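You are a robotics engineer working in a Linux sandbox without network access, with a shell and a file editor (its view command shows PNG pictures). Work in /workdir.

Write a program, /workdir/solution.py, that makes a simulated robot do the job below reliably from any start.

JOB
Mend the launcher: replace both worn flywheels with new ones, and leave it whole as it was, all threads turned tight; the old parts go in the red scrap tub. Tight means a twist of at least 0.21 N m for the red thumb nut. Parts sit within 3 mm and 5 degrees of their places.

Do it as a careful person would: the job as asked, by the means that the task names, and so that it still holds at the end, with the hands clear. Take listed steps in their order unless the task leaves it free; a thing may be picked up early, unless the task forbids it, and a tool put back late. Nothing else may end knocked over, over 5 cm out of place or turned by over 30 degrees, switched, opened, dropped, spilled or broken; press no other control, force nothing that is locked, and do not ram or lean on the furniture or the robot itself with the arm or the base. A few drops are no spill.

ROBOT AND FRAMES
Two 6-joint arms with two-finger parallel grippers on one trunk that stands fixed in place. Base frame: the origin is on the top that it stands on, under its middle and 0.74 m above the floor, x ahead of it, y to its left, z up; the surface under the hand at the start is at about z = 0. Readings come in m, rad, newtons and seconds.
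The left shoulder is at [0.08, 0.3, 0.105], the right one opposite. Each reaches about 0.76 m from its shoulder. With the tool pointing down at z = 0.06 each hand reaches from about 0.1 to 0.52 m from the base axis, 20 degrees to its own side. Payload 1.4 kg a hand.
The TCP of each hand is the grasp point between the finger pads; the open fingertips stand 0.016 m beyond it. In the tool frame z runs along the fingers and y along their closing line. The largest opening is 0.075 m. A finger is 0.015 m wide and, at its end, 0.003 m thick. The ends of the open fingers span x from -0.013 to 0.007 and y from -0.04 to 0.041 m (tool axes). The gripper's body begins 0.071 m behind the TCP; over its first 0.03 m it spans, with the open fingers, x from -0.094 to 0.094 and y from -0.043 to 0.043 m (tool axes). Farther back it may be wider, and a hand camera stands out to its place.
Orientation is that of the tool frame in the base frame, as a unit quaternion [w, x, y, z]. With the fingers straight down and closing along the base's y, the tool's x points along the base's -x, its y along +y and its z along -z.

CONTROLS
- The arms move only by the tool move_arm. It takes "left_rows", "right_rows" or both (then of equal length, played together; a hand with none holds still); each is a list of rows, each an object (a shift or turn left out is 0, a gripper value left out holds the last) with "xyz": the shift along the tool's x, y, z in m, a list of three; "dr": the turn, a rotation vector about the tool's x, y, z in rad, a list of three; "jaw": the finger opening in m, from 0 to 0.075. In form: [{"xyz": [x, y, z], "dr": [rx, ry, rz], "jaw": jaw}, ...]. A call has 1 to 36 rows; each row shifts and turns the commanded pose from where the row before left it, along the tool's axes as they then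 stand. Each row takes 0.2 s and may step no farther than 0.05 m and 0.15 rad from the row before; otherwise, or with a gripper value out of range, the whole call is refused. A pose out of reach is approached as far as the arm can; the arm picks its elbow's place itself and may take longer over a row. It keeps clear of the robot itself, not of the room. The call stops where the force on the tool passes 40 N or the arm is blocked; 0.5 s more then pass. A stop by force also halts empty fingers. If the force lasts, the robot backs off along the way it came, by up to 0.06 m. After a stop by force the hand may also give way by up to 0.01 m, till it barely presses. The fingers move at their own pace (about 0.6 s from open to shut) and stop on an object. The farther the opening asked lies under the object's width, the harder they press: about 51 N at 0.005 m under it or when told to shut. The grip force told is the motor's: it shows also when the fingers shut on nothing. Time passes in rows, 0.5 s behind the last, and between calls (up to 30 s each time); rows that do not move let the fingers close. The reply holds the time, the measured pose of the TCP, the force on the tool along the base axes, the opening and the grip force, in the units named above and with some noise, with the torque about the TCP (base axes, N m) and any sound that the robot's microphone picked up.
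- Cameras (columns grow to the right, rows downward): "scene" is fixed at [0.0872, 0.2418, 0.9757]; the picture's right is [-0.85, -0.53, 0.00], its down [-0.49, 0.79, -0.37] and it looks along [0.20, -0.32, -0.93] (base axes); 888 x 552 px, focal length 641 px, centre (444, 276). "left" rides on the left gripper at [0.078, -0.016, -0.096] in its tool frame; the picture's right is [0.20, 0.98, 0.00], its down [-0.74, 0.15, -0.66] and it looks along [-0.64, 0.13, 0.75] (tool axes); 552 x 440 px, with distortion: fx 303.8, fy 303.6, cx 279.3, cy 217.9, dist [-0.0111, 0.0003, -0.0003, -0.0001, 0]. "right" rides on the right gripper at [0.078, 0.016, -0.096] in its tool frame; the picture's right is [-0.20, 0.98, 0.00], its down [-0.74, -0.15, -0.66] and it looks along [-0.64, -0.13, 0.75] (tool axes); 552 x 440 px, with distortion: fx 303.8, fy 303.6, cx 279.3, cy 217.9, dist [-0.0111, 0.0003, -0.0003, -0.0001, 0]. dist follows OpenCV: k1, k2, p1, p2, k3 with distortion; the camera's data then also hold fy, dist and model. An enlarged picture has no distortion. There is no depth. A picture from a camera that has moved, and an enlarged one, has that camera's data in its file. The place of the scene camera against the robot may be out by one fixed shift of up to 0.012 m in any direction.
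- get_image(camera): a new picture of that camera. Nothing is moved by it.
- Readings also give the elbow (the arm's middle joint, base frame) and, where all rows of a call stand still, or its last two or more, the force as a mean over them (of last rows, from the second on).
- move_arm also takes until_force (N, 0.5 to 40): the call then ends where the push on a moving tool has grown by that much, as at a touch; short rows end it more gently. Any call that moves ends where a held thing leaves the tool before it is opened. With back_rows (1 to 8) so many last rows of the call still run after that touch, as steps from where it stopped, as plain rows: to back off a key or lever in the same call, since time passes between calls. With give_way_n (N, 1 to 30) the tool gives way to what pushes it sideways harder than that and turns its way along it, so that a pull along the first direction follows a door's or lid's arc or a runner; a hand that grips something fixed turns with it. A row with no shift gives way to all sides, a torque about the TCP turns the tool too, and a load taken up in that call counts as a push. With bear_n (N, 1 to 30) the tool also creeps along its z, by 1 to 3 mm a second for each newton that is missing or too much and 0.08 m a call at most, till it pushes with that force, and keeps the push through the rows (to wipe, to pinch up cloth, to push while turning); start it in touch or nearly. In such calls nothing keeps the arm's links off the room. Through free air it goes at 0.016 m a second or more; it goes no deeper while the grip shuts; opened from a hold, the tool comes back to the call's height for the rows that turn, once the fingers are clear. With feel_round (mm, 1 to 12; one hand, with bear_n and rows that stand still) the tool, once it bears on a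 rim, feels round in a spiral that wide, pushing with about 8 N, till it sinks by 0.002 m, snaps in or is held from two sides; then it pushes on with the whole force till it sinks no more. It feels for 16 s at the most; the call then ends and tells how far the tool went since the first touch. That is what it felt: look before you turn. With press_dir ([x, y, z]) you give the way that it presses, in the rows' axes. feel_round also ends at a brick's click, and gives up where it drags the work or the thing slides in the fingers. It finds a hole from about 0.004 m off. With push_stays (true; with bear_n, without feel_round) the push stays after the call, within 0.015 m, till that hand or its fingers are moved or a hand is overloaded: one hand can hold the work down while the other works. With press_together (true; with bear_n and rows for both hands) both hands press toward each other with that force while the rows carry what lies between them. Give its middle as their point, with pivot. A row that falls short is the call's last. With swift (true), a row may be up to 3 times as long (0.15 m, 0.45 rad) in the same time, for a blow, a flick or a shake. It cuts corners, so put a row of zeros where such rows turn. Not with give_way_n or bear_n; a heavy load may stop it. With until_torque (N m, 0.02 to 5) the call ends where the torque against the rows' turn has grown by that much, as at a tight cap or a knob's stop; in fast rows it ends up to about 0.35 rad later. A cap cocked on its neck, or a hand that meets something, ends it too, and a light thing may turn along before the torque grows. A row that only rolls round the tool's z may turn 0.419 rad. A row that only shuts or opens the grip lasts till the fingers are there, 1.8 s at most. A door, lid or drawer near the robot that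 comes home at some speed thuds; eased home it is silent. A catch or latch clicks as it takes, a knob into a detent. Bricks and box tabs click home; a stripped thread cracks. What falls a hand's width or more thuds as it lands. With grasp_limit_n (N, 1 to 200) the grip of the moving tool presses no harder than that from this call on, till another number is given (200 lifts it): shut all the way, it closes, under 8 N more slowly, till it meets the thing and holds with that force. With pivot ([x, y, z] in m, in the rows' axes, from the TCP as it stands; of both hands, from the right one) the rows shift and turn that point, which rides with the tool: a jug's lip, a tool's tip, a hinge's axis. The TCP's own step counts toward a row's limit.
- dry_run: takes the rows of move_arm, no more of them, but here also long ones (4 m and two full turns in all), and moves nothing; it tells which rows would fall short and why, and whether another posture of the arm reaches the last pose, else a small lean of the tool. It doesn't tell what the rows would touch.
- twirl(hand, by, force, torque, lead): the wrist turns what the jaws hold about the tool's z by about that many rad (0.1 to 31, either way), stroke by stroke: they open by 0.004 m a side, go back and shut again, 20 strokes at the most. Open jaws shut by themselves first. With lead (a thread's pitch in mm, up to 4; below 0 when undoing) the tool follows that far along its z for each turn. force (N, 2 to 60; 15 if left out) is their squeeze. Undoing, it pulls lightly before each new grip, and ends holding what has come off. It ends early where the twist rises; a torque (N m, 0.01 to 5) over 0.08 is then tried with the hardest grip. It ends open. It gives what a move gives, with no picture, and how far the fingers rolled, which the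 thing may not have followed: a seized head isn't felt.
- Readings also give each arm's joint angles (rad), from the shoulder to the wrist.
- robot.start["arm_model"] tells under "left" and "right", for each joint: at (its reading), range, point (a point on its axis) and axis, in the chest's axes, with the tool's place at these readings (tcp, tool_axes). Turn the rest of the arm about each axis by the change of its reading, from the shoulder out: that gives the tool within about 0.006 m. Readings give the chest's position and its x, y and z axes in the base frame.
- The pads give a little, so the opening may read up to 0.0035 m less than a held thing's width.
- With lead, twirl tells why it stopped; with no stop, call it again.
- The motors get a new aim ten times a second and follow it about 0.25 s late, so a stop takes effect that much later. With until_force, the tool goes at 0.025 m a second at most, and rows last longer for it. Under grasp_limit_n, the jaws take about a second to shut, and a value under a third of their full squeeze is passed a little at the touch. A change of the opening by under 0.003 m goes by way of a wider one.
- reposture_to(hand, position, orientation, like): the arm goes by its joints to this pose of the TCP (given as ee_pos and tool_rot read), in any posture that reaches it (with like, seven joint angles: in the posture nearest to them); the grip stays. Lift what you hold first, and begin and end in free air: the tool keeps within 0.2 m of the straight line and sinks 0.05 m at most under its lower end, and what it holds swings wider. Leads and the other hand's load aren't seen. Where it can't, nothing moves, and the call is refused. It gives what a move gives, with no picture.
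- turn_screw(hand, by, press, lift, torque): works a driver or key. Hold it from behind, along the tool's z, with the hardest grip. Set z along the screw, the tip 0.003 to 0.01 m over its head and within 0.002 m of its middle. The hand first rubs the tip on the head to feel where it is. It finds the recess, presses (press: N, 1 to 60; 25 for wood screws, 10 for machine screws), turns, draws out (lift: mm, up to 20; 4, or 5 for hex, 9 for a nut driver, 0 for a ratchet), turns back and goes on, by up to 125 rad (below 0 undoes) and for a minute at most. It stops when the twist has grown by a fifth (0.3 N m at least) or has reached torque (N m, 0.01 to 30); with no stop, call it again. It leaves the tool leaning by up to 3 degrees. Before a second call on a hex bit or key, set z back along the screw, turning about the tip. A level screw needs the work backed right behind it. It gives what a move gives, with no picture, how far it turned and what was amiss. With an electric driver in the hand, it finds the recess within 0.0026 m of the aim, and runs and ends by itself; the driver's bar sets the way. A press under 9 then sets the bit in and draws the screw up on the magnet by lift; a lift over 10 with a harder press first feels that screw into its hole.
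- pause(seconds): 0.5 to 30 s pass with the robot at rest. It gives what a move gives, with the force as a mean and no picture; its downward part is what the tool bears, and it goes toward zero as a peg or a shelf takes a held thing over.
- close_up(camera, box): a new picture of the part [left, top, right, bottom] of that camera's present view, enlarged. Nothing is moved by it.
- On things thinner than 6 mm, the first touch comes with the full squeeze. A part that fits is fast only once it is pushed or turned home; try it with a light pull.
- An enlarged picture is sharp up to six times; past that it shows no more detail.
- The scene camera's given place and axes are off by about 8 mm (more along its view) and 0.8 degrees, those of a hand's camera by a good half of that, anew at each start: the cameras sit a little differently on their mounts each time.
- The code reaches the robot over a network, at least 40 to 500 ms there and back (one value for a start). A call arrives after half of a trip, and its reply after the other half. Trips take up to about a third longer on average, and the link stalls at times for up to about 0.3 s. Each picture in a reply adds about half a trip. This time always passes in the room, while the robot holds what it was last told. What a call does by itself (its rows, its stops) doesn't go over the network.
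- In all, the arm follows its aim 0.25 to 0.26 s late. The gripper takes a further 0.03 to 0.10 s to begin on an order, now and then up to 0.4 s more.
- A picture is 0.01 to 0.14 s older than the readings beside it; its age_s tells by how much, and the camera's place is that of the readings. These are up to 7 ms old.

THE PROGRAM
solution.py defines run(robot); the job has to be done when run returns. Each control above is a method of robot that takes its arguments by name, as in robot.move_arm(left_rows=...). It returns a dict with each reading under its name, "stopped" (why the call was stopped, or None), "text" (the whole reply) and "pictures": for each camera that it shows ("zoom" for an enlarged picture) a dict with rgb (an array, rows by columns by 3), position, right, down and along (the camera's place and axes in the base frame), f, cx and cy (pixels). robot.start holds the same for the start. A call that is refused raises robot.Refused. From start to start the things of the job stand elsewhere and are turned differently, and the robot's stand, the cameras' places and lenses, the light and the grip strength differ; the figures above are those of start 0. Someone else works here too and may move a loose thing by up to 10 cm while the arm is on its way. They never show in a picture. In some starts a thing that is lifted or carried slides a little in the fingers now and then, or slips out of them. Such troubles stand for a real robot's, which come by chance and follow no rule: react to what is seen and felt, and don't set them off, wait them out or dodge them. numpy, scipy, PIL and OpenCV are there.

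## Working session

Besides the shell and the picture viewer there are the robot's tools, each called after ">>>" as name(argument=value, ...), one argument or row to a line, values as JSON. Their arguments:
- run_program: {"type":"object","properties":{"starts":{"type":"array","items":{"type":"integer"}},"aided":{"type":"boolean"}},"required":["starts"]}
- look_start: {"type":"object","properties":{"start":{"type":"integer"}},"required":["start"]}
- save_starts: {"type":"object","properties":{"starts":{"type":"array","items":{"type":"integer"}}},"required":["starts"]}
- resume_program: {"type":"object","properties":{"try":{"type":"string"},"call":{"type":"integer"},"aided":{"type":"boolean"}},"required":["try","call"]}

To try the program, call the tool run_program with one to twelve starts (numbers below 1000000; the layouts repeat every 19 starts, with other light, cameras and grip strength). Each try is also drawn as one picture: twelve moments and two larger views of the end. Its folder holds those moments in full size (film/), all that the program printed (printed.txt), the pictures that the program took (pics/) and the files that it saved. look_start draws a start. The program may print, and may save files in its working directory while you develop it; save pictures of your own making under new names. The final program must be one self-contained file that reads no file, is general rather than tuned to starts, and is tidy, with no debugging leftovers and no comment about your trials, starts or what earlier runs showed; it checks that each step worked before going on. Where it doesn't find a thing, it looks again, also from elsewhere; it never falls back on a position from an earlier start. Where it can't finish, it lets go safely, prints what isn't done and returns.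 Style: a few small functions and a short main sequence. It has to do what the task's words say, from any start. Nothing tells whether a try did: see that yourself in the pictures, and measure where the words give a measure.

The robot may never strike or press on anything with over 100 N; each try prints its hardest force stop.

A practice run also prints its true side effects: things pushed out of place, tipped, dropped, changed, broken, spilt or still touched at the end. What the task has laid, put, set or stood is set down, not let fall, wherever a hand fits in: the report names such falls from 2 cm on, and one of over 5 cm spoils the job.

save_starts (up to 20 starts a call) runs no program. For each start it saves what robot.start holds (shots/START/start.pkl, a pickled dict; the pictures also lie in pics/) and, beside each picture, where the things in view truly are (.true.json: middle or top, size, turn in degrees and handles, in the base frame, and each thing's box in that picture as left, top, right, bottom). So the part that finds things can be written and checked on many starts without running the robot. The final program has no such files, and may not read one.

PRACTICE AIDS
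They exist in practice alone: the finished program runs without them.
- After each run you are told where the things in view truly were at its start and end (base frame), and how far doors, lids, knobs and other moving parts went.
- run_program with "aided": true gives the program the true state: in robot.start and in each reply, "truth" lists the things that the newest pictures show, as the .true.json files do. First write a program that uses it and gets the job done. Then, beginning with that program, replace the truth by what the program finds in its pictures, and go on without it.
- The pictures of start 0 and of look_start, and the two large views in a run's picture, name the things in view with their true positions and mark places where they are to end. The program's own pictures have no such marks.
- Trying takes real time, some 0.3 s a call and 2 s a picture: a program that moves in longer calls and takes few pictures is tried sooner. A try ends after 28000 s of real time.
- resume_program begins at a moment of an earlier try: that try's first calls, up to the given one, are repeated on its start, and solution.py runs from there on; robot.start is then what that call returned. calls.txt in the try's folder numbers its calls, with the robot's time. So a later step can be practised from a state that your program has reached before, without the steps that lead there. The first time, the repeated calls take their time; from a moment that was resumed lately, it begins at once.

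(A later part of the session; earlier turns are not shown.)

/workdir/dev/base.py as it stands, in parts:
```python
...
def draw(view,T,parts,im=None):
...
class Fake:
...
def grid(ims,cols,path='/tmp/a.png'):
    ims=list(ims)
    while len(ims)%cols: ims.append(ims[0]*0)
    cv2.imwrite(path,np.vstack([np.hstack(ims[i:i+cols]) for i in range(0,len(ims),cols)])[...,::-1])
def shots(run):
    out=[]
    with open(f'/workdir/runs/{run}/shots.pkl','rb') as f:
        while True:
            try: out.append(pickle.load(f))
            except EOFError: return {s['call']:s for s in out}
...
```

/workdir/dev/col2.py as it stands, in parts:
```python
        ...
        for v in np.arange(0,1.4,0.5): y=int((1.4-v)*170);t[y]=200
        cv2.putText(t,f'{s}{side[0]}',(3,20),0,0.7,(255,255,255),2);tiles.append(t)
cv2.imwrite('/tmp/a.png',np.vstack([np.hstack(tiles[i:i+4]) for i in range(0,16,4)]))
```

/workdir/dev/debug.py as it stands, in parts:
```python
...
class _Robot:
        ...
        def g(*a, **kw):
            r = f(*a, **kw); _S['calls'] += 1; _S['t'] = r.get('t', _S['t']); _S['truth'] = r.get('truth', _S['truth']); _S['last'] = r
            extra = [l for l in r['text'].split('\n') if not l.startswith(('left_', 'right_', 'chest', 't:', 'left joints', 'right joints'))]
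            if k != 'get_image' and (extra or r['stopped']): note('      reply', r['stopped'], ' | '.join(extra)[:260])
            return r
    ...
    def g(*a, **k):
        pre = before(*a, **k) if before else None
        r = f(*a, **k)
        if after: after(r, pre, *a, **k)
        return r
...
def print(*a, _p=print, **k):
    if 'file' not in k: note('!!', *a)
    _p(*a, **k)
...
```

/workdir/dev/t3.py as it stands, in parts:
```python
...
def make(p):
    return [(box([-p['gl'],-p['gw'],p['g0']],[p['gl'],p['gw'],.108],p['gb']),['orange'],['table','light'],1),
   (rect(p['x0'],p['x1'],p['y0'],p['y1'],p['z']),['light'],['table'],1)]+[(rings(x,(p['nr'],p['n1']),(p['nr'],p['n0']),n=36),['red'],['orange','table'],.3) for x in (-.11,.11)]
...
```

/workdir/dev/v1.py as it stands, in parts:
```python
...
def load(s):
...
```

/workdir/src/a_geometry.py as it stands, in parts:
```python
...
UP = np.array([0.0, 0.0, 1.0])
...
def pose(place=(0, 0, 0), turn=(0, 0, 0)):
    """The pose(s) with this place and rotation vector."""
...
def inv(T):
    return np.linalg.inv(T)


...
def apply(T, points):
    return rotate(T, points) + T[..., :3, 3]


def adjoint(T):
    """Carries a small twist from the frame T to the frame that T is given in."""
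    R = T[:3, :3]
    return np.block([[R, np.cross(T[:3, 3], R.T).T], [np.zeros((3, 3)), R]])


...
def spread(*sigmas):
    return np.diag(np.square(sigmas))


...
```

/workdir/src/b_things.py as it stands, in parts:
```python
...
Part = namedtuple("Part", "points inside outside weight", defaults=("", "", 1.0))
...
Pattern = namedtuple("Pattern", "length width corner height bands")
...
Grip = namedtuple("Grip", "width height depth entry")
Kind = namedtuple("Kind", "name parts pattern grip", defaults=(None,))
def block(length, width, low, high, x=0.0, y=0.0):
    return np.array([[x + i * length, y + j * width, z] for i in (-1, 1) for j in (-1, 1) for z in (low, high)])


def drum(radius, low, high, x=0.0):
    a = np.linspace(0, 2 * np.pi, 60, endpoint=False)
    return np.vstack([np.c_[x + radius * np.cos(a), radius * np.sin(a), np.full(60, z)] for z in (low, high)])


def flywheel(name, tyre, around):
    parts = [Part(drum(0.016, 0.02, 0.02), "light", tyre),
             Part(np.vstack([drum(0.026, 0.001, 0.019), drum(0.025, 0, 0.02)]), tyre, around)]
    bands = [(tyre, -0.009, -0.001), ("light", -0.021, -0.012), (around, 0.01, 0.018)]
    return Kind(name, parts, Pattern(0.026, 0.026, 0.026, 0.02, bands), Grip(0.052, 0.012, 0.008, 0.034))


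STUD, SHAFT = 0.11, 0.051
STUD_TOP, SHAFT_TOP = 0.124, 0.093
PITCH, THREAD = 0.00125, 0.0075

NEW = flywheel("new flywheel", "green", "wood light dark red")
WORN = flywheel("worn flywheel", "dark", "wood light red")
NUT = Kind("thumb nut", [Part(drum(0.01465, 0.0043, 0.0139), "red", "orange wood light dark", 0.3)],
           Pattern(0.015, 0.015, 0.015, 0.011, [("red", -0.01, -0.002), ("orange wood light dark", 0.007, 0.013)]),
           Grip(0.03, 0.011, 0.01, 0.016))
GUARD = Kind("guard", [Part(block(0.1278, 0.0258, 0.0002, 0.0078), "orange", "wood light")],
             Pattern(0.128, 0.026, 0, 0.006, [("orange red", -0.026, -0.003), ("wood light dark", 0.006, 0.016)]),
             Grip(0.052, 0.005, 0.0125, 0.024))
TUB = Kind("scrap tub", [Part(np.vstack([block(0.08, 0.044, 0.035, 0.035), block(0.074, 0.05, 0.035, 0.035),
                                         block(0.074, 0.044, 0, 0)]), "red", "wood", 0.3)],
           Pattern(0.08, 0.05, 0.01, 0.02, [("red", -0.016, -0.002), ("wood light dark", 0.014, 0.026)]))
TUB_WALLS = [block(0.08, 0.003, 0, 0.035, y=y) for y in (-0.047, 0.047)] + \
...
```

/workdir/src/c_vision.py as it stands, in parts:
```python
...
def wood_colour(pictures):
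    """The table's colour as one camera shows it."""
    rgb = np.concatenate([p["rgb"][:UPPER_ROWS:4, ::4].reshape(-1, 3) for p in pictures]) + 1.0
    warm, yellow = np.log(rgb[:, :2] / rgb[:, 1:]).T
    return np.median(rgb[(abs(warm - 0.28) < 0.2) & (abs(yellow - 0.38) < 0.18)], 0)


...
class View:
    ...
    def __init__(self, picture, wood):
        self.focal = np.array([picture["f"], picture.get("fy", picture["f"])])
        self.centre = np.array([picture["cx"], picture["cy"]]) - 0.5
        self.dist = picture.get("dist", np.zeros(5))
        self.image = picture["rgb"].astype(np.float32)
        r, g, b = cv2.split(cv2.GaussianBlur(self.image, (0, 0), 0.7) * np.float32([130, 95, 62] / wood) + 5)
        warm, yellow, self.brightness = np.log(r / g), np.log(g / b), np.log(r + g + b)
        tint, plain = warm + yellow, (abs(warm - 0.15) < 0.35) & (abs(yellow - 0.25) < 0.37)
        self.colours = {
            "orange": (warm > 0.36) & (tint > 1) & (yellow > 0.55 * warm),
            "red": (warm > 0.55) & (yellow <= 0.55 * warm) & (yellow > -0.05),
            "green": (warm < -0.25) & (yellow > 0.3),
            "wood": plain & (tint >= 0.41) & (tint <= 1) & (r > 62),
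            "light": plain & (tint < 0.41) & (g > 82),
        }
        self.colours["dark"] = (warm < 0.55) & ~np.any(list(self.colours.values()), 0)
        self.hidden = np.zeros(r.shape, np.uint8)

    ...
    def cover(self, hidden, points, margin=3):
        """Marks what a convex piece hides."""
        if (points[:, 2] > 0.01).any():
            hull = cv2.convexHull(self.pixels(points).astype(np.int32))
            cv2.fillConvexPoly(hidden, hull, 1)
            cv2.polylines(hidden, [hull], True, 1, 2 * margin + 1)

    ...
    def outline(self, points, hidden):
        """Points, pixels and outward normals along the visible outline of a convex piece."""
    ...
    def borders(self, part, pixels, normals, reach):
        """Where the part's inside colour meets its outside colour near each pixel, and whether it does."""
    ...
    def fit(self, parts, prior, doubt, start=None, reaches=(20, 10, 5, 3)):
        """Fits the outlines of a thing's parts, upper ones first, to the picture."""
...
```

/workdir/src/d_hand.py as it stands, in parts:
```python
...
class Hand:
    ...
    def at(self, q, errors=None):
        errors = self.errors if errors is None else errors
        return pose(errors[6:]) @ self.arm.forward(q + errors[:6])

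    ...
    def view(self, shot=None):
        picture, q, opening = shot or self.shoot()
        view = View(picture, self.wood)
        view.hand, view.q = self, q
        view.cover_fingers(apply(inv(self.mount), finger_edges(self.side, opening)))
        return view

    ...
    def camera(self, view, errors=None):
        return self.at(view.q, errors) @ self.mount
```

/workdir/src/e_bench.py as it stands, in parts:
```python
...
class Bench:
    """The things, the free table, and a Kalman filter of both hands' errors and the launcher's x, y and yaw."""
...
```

View /tmp/a.png

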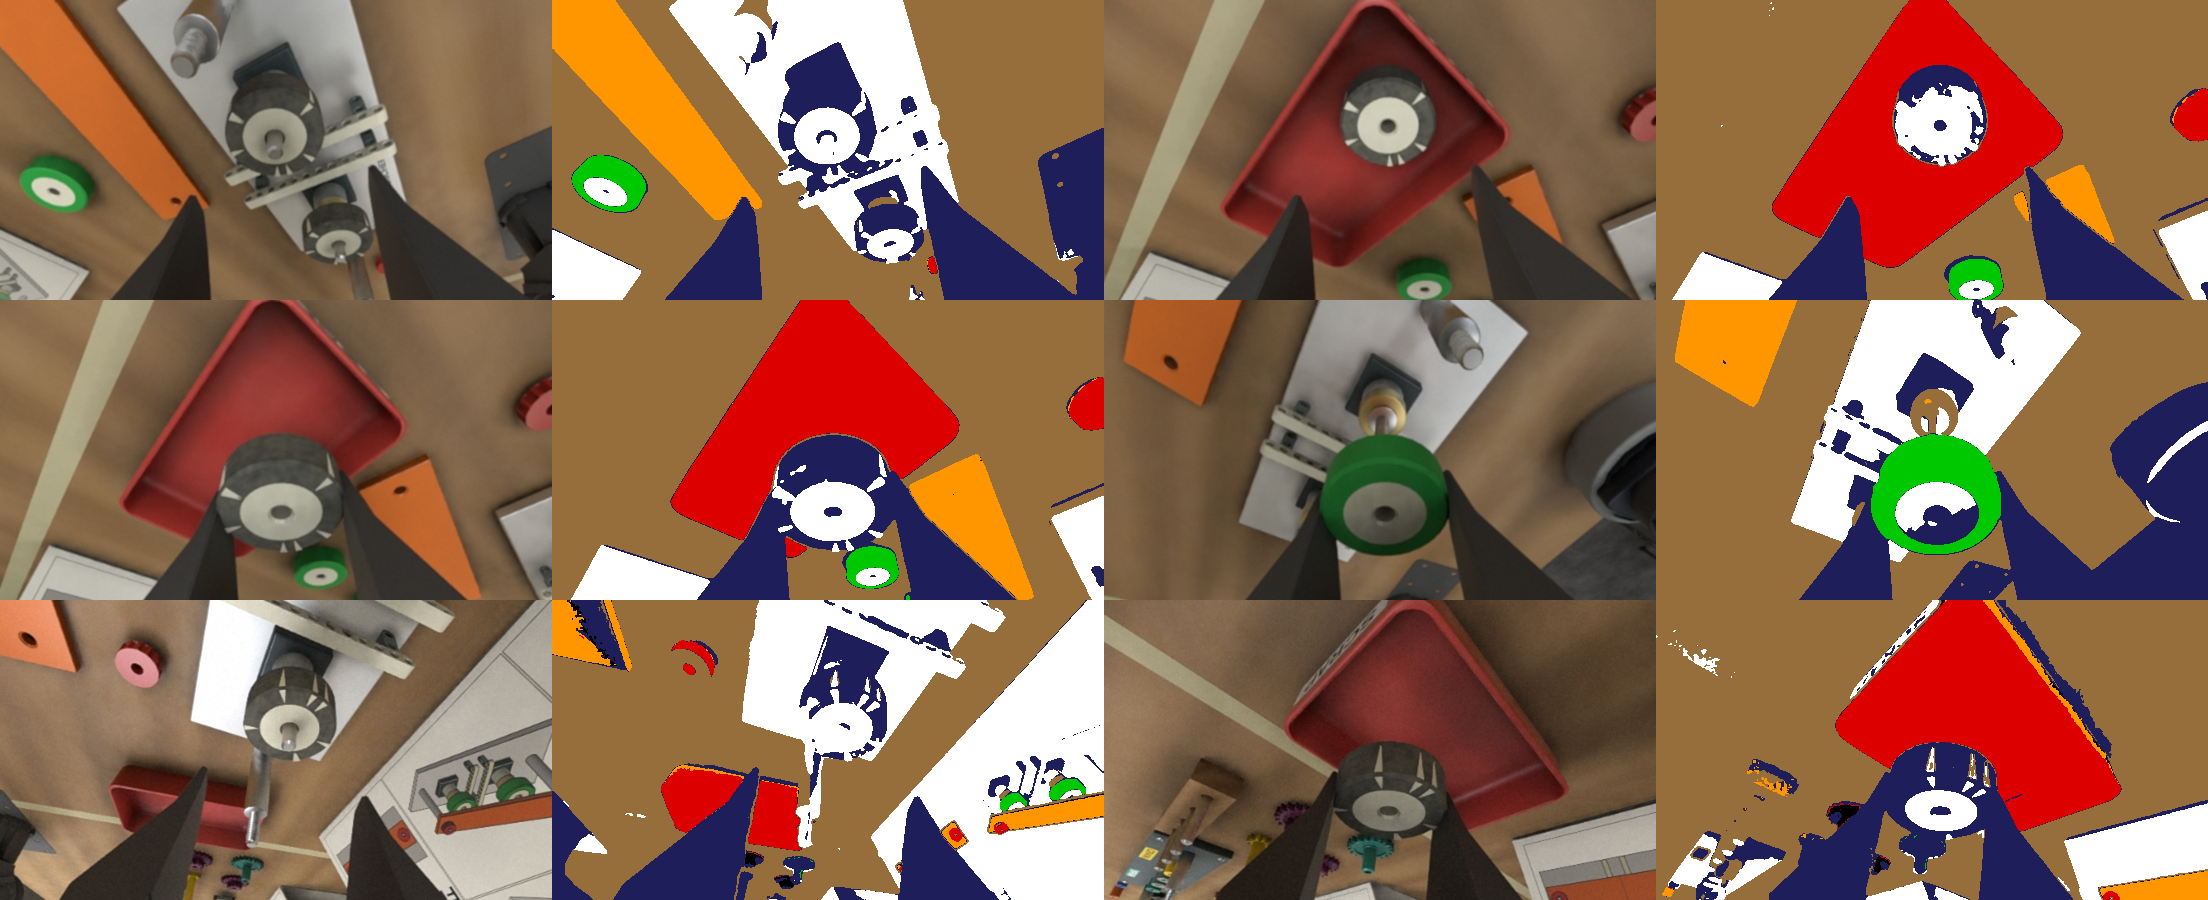

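```bash
cd /workdir && cat dev/v2.py | head -50; ls runs | tr '\n' ' '; ls runs/018_start3; cat > /tmp/t.py <<'EOF'
exec(open('/workdir/dev/base.py').read())
S1=shots('019_start1'); s=S1[230]; im=s['shot'][0]['rgb'].astype(float); print(s['wood'])
for n,(x,y) in dict(guard=(20,15),guard2=(60,40),nut=(145,60),wood=(130,130),wood2=(420,60),plate=(215,80),tyre=(290,90),hub=(275,125),tub=(140,200)).items():
    c=im[y-2:y+3,x-2:x+3].mean((0,1)); r,g,b=c*[130,95,62]/s['wood']+5; print(n,c,np.log(r/g).round(2),np.log(g/b).round(2),g.round())
EOF
python3 /tmp/t.py
```

```text
exec(open('/workdir/dev/base.py').read())
maps=[]
for s in map(int,sys.argv[1:]):
    d=pickle.load(open(f'/workdir/runs/018_start{s}/log.pkl','rb'));B=Bench(Fake(s));views=[];near=[];t0=time.time()
    for H in B.hands:
        L=[l for l in d['log'] if l['side']==H.side];shots=[(l['pic'],H.arm.inverse(l['read']),l['w']) for l in L]
        H.get_to_know(shots[:5]);views+=[H.view(x) for x in shots[:5]];near+=[H.view(x) for x in shots[5:]]
    print(s,'found',B.find(views,B.launcher),twist(B.launcher.place),round(time.time()-t0,1))
    ims=[];out=[]
    for v in near+views:
        T,J,S=B.expected(v,B.launcher);r=B.locate(v,B.launcher)
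        if r:
            P=inv(v.hand.camera(v))@B.launcher.place;f=v.fit(B.parts(B.launcher),P,S,None,(3,));A=adjoint(v.hand.mount@T);e=A@twist(inv(T)@P)
            out.append(f"{v.hand.side[0]} {f.good}/{f.shown} {r*1000:.1f} e{np.linalg.norm(e[:3])*1000:.1f}/{np.degrees(np.linalg.norm(e[3:])):.1f}")
            ims.append(draw(v,P,B.parts(B.launcher))[:340])
        else: out.append(v.hand.side[0]+' -')
    print('  ',' | '.join(out))
    tr={(t['name'],tuple(t.get('centre',t.get('top')))):t for l in d['log'] for t in l['truth']}
    for th in [B.launcher,B.tub]+B.new:
        ok=th is B.launcher or B.find(views+near,th)
        c=[np.array(k[1][:2]) for k in tr if k[0].endswith(th.name) or (th is B.launcher and k[0]=='launcher base')]
        print('  ',th.name,ok and (min((th.place[:2,3]-x for x in c),key=np.linalg.norm)*1000).round(1),end=';')
    for v in views+near: B.note_table(v)
    h=B.heights()[0];print(round(time.time()-t0,1))
    maps.append(cv2.applyColorMap(np.uint8(np.clip((h+0.02)*850,0,255)),cv2.COLORMAP_TURBO)[::-1,::-1,::-1][30:,90:-50])
grid(maps,3);grid(ims[:9],3,'/tmp/b.png')
002_start0 003_start0 003_start15 003_start4 003_start5 004_start16 004_start6 005_start0 005_start10 005_start15 005_start7 006_start0 007_start0 008_start0 009_start0 010_start0 011_start0 012_start0 013_start0 014_start0 015_start0 016_start0 017_start0 018_start1 018_start12 018_start17 018_start18 018_start2 018_start3 018_start8 018_start9 019_start0 019_start1 020_start1 021_start1 021_start2 calls.txt
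film
film.png
log.pkl
pics
printed.txt
solution.py
[139. 108.  77.]
guard [232.24 138.16  94.04] 0.56 0.45 127.0
guard2 [236.2  147.92 107.72] 0.51 0.39 135.0
nut [224.24 156.24 158.68] 0.41 0.07 142.0
wood [155.76 127.56 100.44] 0.25 0.31 117.0
wood2 [119.52  92.6   65.76] 0.3 0.4 86.0
plate [254.68 254.72 254.56] 0.06 0.09 229.0
tyre [74.84 72.28 64.08] 0.09 0.19 69.0
hub [206.72 201.08 182.12] 0.09 0.18 182.0
tub [92.16 39.4  36.88] 0.83 0.13 40.0
```

```bash
cd /workdir && cat > dev/hist.py <<'EOF'
exec(open('/workdir/dev/base.py').read())
sets=[]
for s in (1,2,3,8,9,12,17,18):
    d=pickle.load(open(f'/workdir/runs/018_start{s}/log.pkl','rb'))
    for side in ('left','right'):
        P=[l['pic'] for l in d['log'] if l['side']==side]; sets.append((f'{s}{side[0]}',P,wood_colour(P[:5])))
for r in ('019_start0','019_start1'):
    S=shots(r)
    for side in ('left','right'):
        L=[s for s in S.values() if s['side']==side]; sets.append((r[-1]+side[0]+'*',[s['shot'][0] for s in L],L[-1]['wood']))
ims=[]
for name,P,wood in sets:
    c=np.concatenate([(cv2.GaussianBlur(p['rgb'][:240].astype(np.float32),(0,0),0.7)*np.float32([130,95,62]/wood)+5).reshape(-1,3) for p in P])
    w,y=np.log(c[:,0]/c[:,1]),np.log(c[:,1]/c[:,2])
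    H=np.histogram2d(y,w,[200,260],[[-0.4,1.6],[-1,1.6]])[0][::-1]
    im=cv2.applyColorMap(np.uint8(np.clip(np.log10(H+1)*60,0,255)),cv2.COLORMAP_TURBO)[...,::-1]
    im=cv2.resize(im,None,fx=1.6,fy=1.6,interpolation=cv2.INTER_NEAREST)
    px=lambda w,y:(int((w+1)*160),int((1.6-y)*160))
    for v in np.arange(-1,1.6,0.5): cv2.line(im,px(v,-1),px(v,2),(128,128,128),1); cv2.line(im,px(-2,v),px(2,v),(128,128,128),1)
    cv2.putText(im,name+str(wood.round()),(5,15),0,0.5,(255,255,255),1); ims.append(im)
grid(ims,5)
EOF
python3 dev/hist.py
```

```text
(no output)
```

View /tmp/a.png

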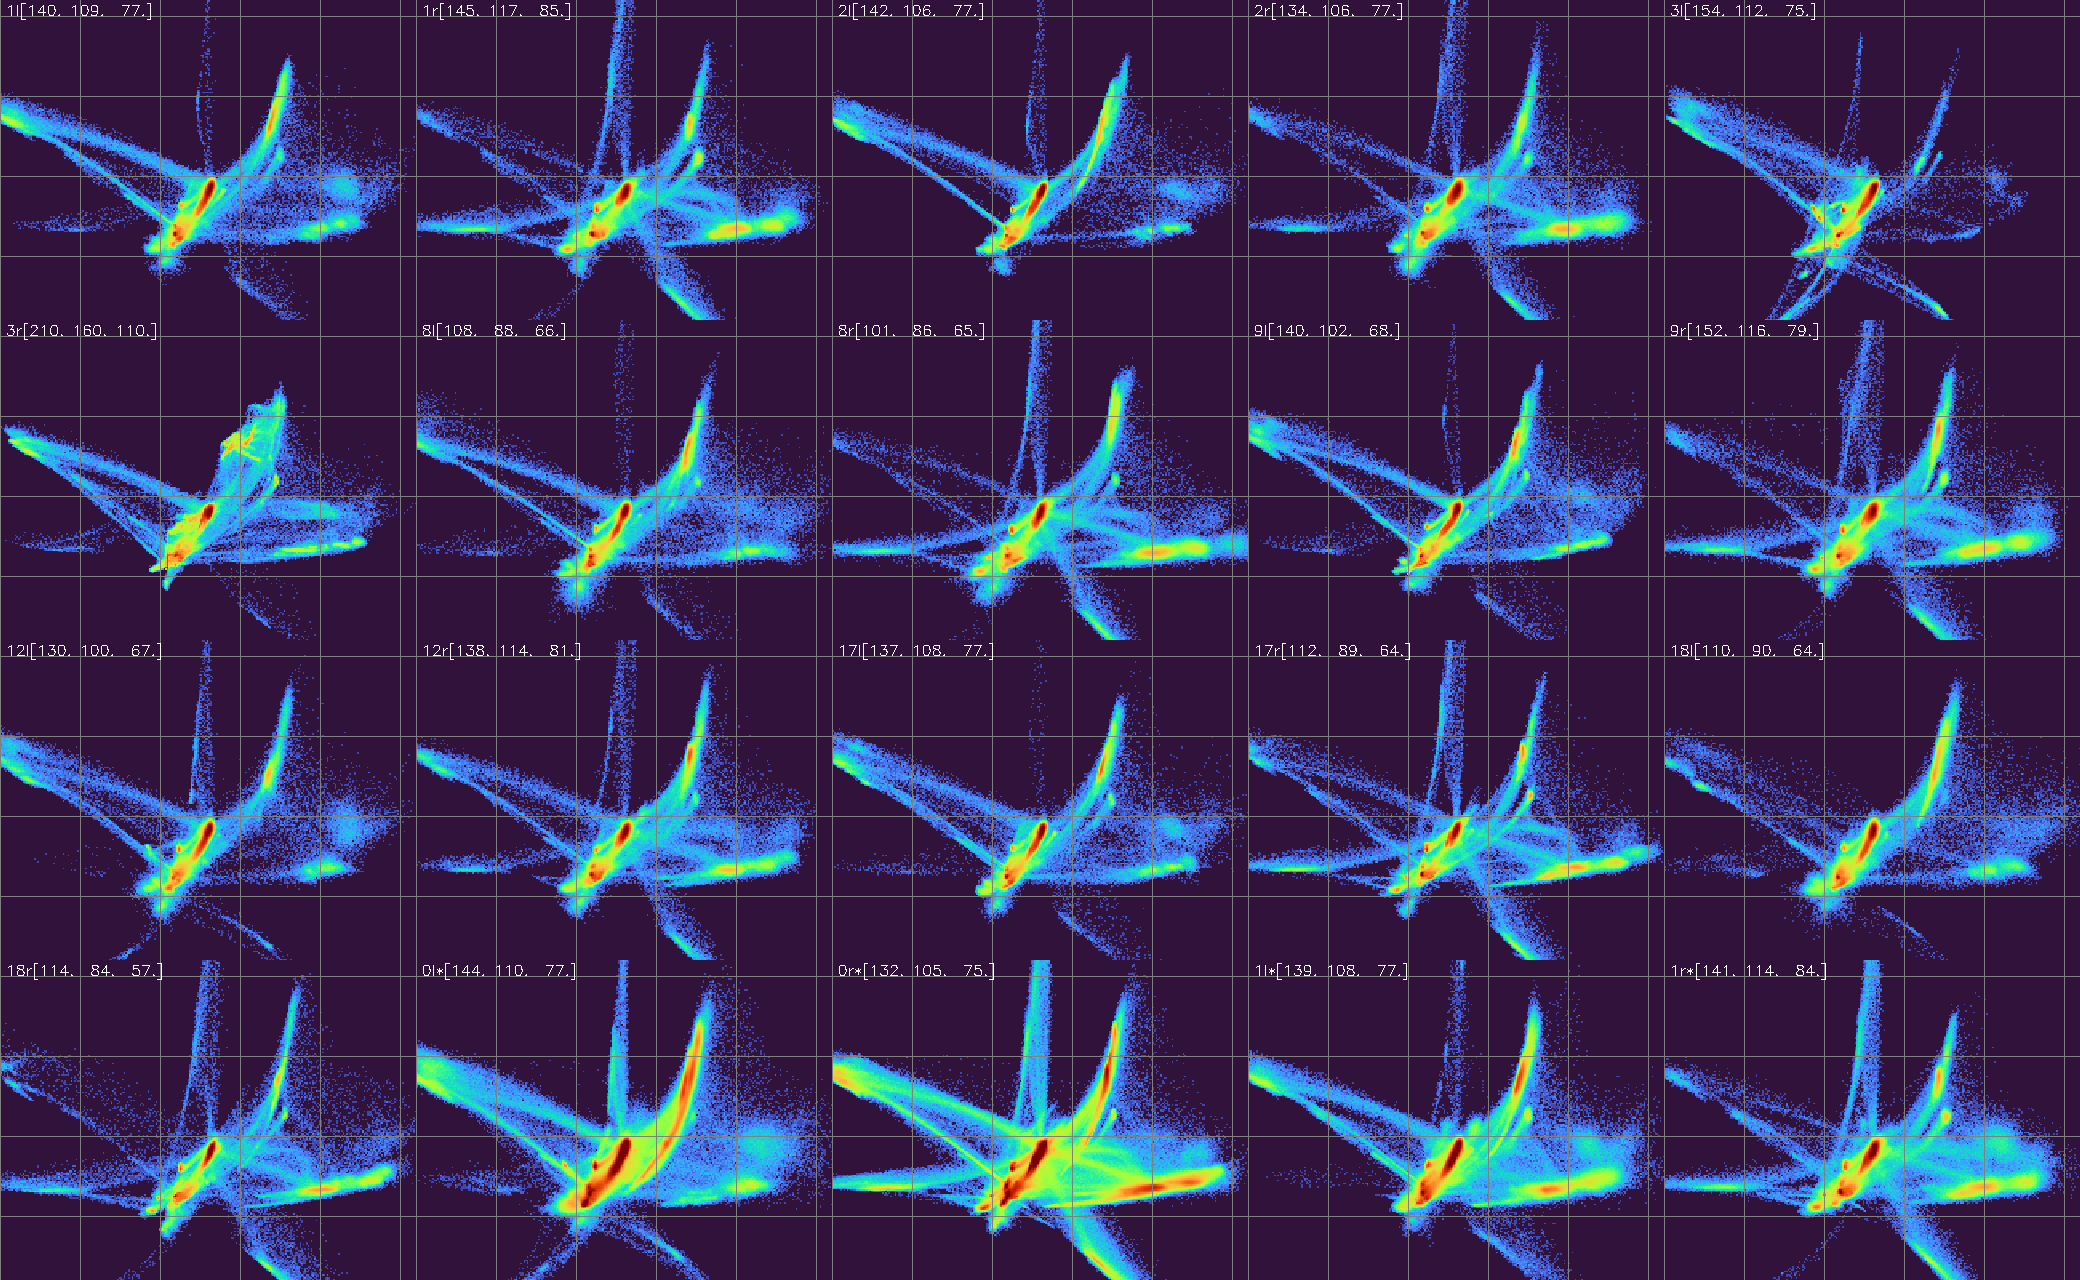

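```bash
cd /workdir && cat > dev/v3.py <<'EOF'
exec(open('/workdir/dev/base.py').read())
import collections
K={'new flywheel':(NEW,0.01),'worn flywheel':(WORN,0.01),'red thumb nut':(NUT,0.007),'wheel guard':(GUARD,0.004),'scrap tub':(TUB,0.018)}
res=collections.defaultdict(list); ims=collections.defaultdict(list)
for run in sys.argv[1:]:
    S=shots(run); B=Bench(Fake(int(run.split('start')[1])))
    for c,s in S.items():
        if c<58 or s['wood'] is None or not s['truth']: continue
        H=B.hands[s['side']=='right']; H.errors=s['errors']; H.mount=s['mount']; H.wood=s['wood']; v=H.view(s['shot']); cam=H.camera(v)
        if s['load']:
            kind=[k for k,_ in K.values() if k.name==s['load']][0]; T=inv(s['hold']@H.mount); A=adjoint(s['hold'])
            f=v.fit(kind.parts,T,A@spread(0.003,0.0004,0.003,0.015,0.06,0.01)@A.T,reaches=(30,15,8,4,3))
            res['held '+kind.name].append((f.good/max(1,f.shown),f.good,c)); ims['held '+kind.name].append(draw(v,f.pose,kind.parts)[:300]); v.cover(v.hidden,apply(f.pose,kind.parts[-1].points),5)
        for t in s['truth']:
            if t['name'] in K and 'centre' in t:
                kind,h=K[t['name']]; p=np.array(t['centre'])-h*UP
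                if p[2]>0.01 or np.linalg.norm(p[:2]-H.at(v.q)[:2,3])>(0.07 if kind is TUB else 0.04): continue
                T=inv(cam)@pose(p,np.radians(t['yaw']+(90 if kind is TUB else 0))*UP)
                f=v.fit(kind.parts,T,B.LOOSE+spread(0.003,0.003,0.003,0.01,0.01,0.01))
                res[kind.name].append((f.good/max(1,f.shown),f.good,c)); ims[kind.name].append(draw(v,f.pose,kind.parts)[:300])
out=[]
for k,r in res.items():
    print(k,' '.join(f'{a:.2f}/{b}' for a,b,c in r)); out+=[ims[k][i] for i in np.argsort([a for a,_,_ in r])[:2]]
grid(out,4)
EOF
python3 dev/v3.py 019_start0 019_start1
python3 - <<'EOF'
s=open('/workdir/src/c_vision.py').read()
a=s.index('        tint, plain =');b=s.index('        self.hidden = np.zeros')
s=s[:a]+'''        tint, relief = warm + yellow, self.brightness - cv2.GaussianBlur(self.brightness, (0, 0), 4)
        vivid = (warm > 0.3) & (warm > 0.17 + 0.6 * yellow) | (warm > 0.36) & (tint > 1)
        plain = (abs(warm - 0.15) < 0.35) & (abs(yellow - 0.25) < 0.37) & ~vivid
        self.colours = {
            "orange": vivid & (yellow > 0.55 * warm),
            "red": vivid & (yellow <= 0.55 * warm) & (yellow > -0.05),
            "green": (warm < -0.25) & (yellow > 0.3),
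            "wood": plain & (tint >= 0.41) & (tint <= 1) & (r > 50),
            "light": plain & (tint < 0.41) & (g > 82),
        }
        self.colours["dark"] = (warm < 0.55) & ~np.any(list(self.colours.values()), 0)
        self.colours.update(paler=relief > 0.04, dimmer=relief < -0.04)
'''+s[b:]
open('/workdir/src/c_vision.py','w').write(s)
s=open('/workdir/src/b_things.py').read()
a=s.index('def drum');b=s.index('STUD, SHAFT')
s=s[:a]+'''def drum(radius, low, high, x=0.0):
    a = np.linspace(0, 2 * np.pi, 60, endpoint=False)
    return np.vstack([np.c_[x + radius * np.cos(a), radius * np.sin(a), np.full(60, z)] for z in (low, high)])


def rounded(length, width, corner, height):
    return np.vstack([drum(corner, 0, 0)[:60:3] + c for c in block(length - corner, width - corner, height, height)[::2]])


def flywheel(name, colour, hub_edge, tyre_edge):
    parts = [Part(drum(0.016, 0.02, 0.02), *hub_edge),
             Part(np.vstack([drum(0.026, 0.001, 0.019), drum(0.025, 0, 0.02)]), *tyre_edge)]
    bands = [(colour, -0.009, -0.001), ("light paler", -0.021, -0.012), ("wood light red", 0.01, 0.018)]
    return Kind(name, parts, Pattern(0.026, 0.026, 0.026, 0.02, bands), Grip(0.052, 0.012, 0.008, 0.034))


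'''+s[b:]
s=s.replace('''NEW = flywheel("new flywheel", "green", "wood light dark red")
WORN = flywheel("worn flywheel", "dark", "wood light red")''','''NEW = flywheel("new flywheel", "green", ("light wood dark", "green"), ("green", "wood light dark red orange"))
WORN = flywheel("worn flywheel", "dark dimmer", ("paler", "dimmer"), ("dark light", "wood red orange paler"))''')
a=s.index('TUB = Kind');b=s.index('           Pattern(0.08, 0.05')
s=s[:a]+'''TUB = Kind("scrap tub", [Part(np.vstack([rounded(0.08, 0.05, 0.01, 0.035), rounded(0.074, 0.044, 0.008, 0)]),
                              "red orange dark", "wood", 0.3)],
'''+s[b:]
open('/workdir/src/b_things.py','w').write(s)
EOF
echo; python3 dev/v3.py 019_start0 019_start1
```

```text
held thumb nut 0.91/31 0.87/26 1.00/29 0.87/26
thumb nut 0.91/39 0.95/42 0.88/23 1.00/19 0.97/29 0.96/43 0.69/29
held guard 0.93/138 0.82/127 0.83/127 0.97/146 0.65/95 0.64/95 0.63/93 0.93/115
guard 1.00/129 0.90/136 0.87/125 0.91/137 0.88/127 0.90/132 0.87/126 1.00/139 1.00/135 0.76/108 0.72/99 0.74/104 0.73/100 0.73/101 0.72/99 1.00/176
held worn flywheel 0.63/78 0.63/76 0.63/80 0.73/78 0.74/78 0.67/70 0.69/73 0.77/81
scrap tub 0.91/131 0.93/164 0.89/136 0.54/91 0.94/129 0.93/86 0.66/122 0.57/88 0.62/121 0.78/134 0.85/152 0.43/61 0.59/78
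worn flywheel 0.47/57 0.31/38 0.52/65 0.66/80 0.63/71
new flywheel 0.76/92 0.78/91 0.78/96 0.75/89
held new flywheel 0.72/91 0.71/90 0.69/86

held thumb nut 0.91/31 0.87/26 1.00/29 0.94/29
thumb nut 0.93/40 0.96/43 0.88/23 1.00/19 0.97/29 0.98/44 0.95/40
held guard 0.94/139 0.84/128 0.84/130 0.97/147 0.85/126 0.83/124 0.84/125 0.93/115
guard 1.00/130 1.00/151 1.00/144 1.00/151 1.00/145 1.00/147 1.00/146 1.00/139 1.00/135 1.00/143 1.00/138 1.00/139 1.00/137 1.00/139 1.00/137 1.00/176
held worn flywheel 0.71/87 0.55/67 0.48/62 0.66/69 0.64/67 0.48/50 0.46/49 0.61/65
scrap tub 0.92/132 0.93/162 0.92/139 0.87/148 0.98/133 0.99/90 0.70/129 0.81/124 0.79/154 0.90/153 0.94/168 0.58/81 0.53/70
worn flywheel 0.71/86 0.68/84 0.77/97 0.67/81 0.63/71
new flywheel 0.76/92 0.78/91 0.77/95 0.75/89
held new flywheel 0.72/91 0.71/90 0.67/82
```

View /tmp/a.png

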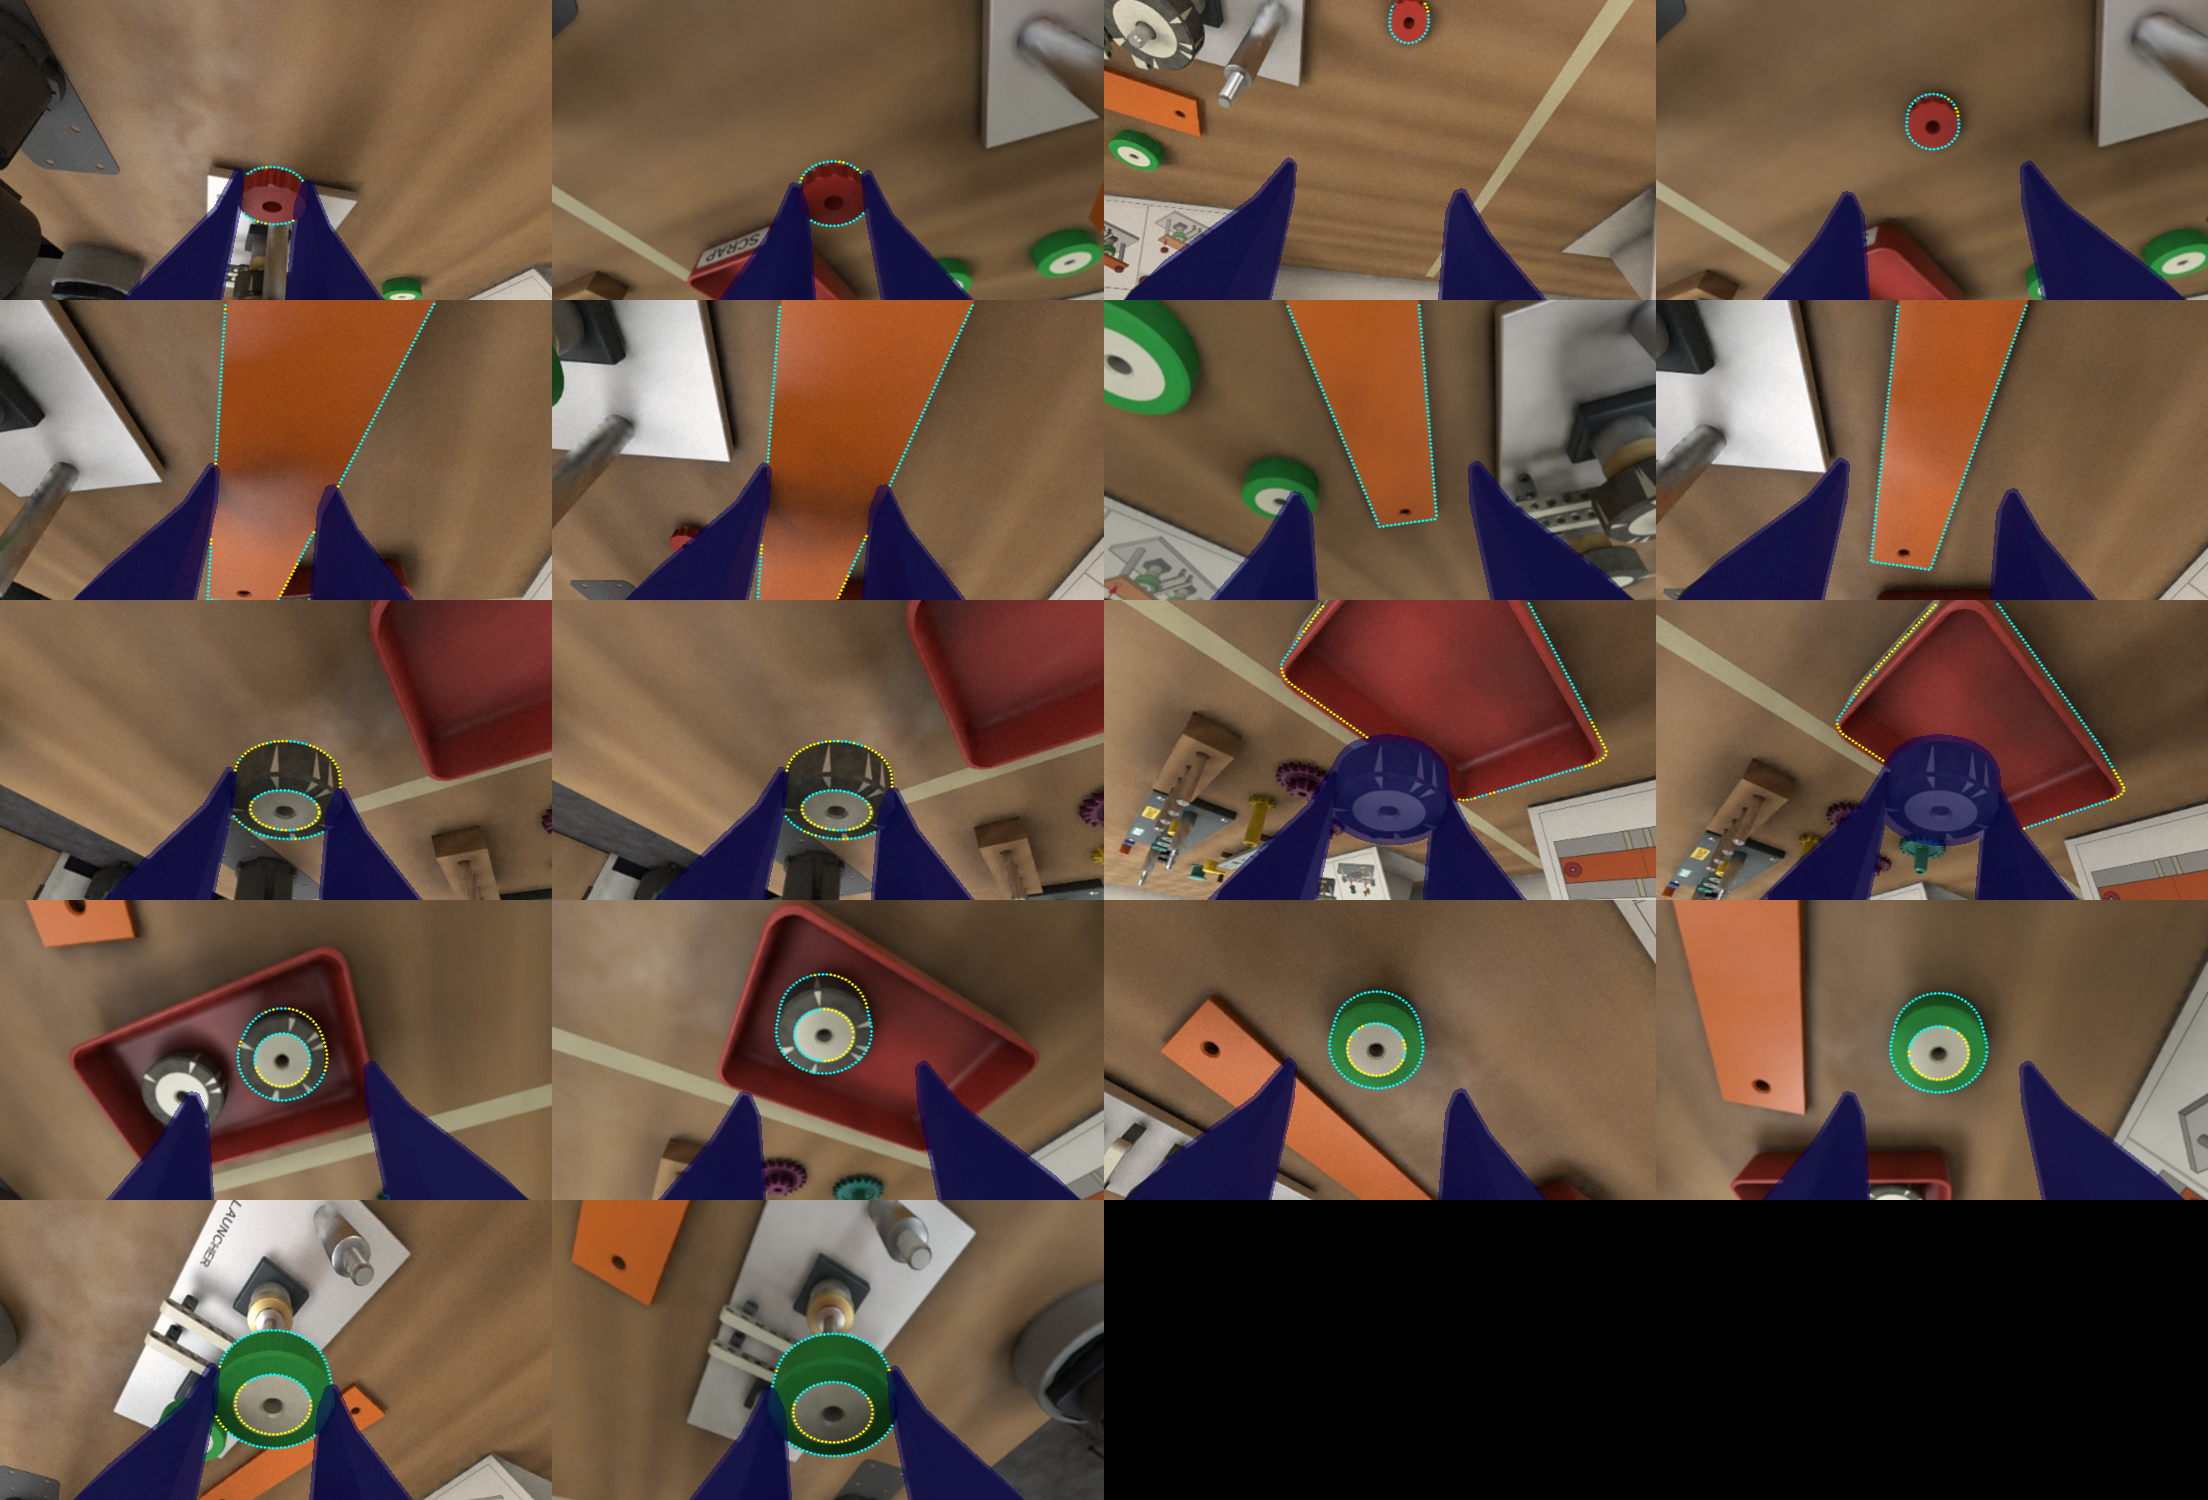

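```bash
cd /workdir && sed -i 's/(tint <= 1) & (r > 50)/(tint <= 1) \& (r > 60)/' src/c_vision.py && cat > dev/dims.py <<'EOF'
exec(open('/workdir/dev/base.py').read())
import collections
K={'new flywheel':(NEW,0.01),'worn flywheel':(WORN,0.01),'red thumb nut':(NUT,0.007),'scrap tub':(TUB,0.018)}
cases=collections.defaultdict(list)
for run in sys.argv[1:]:
    S=shots(run); B=Bench(Fake(int(run.split('start')[1])))
    for c,s in S.items():
        if c<58 or s['wood'] is None or not s['truth']: continue
        H=B.hands[s['side']=='right']; H.errors=s['errors']; H.mount=s['mount']; H.wood=s['wood']; v=H.view(s['shot']); cam=H.camera(v)
        if s['load']:
            kind=[k for k in (NEW,WORN,NUT,GUARD) if k.name==s['load']][0]; T=inv(s['hold']@H.mount); A=adjoint(s['hold']); D=A@spread(0.003,0.0004,0.003,0.015,0.06,0.01)@A.T
            f=v.fit(kind.parts,T,D,reaches=(30,15,8,4,3)); cases[kind.name].append((H.view(s['shot']),T,D,f.pose)); v.cover(v.hidden,apply(f.pose,kind.parts[-1].points),5)
        for t in s['truth']:
            if t['name'] in K and 'centre' in t:
                kind,h=K[t['name']]; p=np.array(t['centre'])-h*UP
                if p[2]>0.01 or np.linalg.norm(p[:2]-H.at(v.q)[:2,3])>(0.1): continue
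                T=inv(cam)@pose(p,np.radians(t['yaw']+(90 if kind is TUB else 0))*UP); D=B.LOOSE+spread(0.003,0.003,0.003,0.015,0.015,0.01)
                f=v.fit(kind.parts,T,D)
                if f.shown>25: cases[kind.name].append((v,T,D,f.pose))
def score(parts,C):
    tot=n=0
    for v,T,D,P in C:
        f=v.fit(parts,T,D,P,(4,3)); hidden=v.hidden.copy()
        for p in parts:
            e,u,nn=v.outline(apply(f.pose,p.points),hidden); v.cover(hidden,apply(f.pose,p.points))
            if len(u):
                w,ok=v.borders(p,u,nn,3); tot+=(ok*np.exp(-np.sum((w-u)**2,1)/1.0)).sum(); n+=len(u)
    return tot/n
def opt(make,x,C,steps):
    x=np.array(x,float); best=score(make(x/1000),C); print(len(C),x,best)
    for st in steps:
        for _ in range(3):
            imp=False
            for i in range(len(x)):
                for d in (st,-st):
                    y=x.copy(); y[i]+=d; s=score(make(y/1000),C)
                    if s>best+1e-4: x,best,imp=y,s,True; break
            if not imp: break
    print('  ->',x,best)
for kind in (NEW,WORN):
    opt(lambda x:[kind.parts[0]._replace(points=drum(x[0],x[1],x[1])),kind.parts[1]._replace(points=np.vstack([drum(0.026,x[2],0.02-x[2]),drum(0.026-x[2],0,0.02)]))],[16,20,1],cases[kind.name],(0.5,0.2))
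opt(lambda x:[TUB.parts[0]._replace(points=np.vstack([rounded(x[0],x[1],x[2],0.035),rounded(x[3],x[4],0.008,0)]))],[80,50,10,74,44],cases[TUB.name],(2,1,0.5))
opt(lambda x:[NUT.parts[0]._replace(points=drum(x[0],x[1],x[2]))],[14.65,4.3,13.9],cases[NUT.name],(0.3,))
EOF
time python3 dev/dims.py 019_start0 019_start1
```

```text
10 [16. 20.  1.] 0.7001631011803814
  -> [16.7 20.3  1.3] 0.9559371871344475
25 [16. 20.  1.] 0.5948973442348339
  -> [16.7 20.2  1.3] 0.8196673214264809
16 [80. 50. 10. 74. 44.] 0.6995950845833597
  -> [79.5 49.5 12.5 74.5 45. ] 0.7669877639230366
18 [14.65  4.3  13.9 ] 0.8244060786522852
  -> [14.65  4.   13.9 ] 0.8278825562422104
real	0m18.697s
user	0m18.366s
sys	0m0.508s
```

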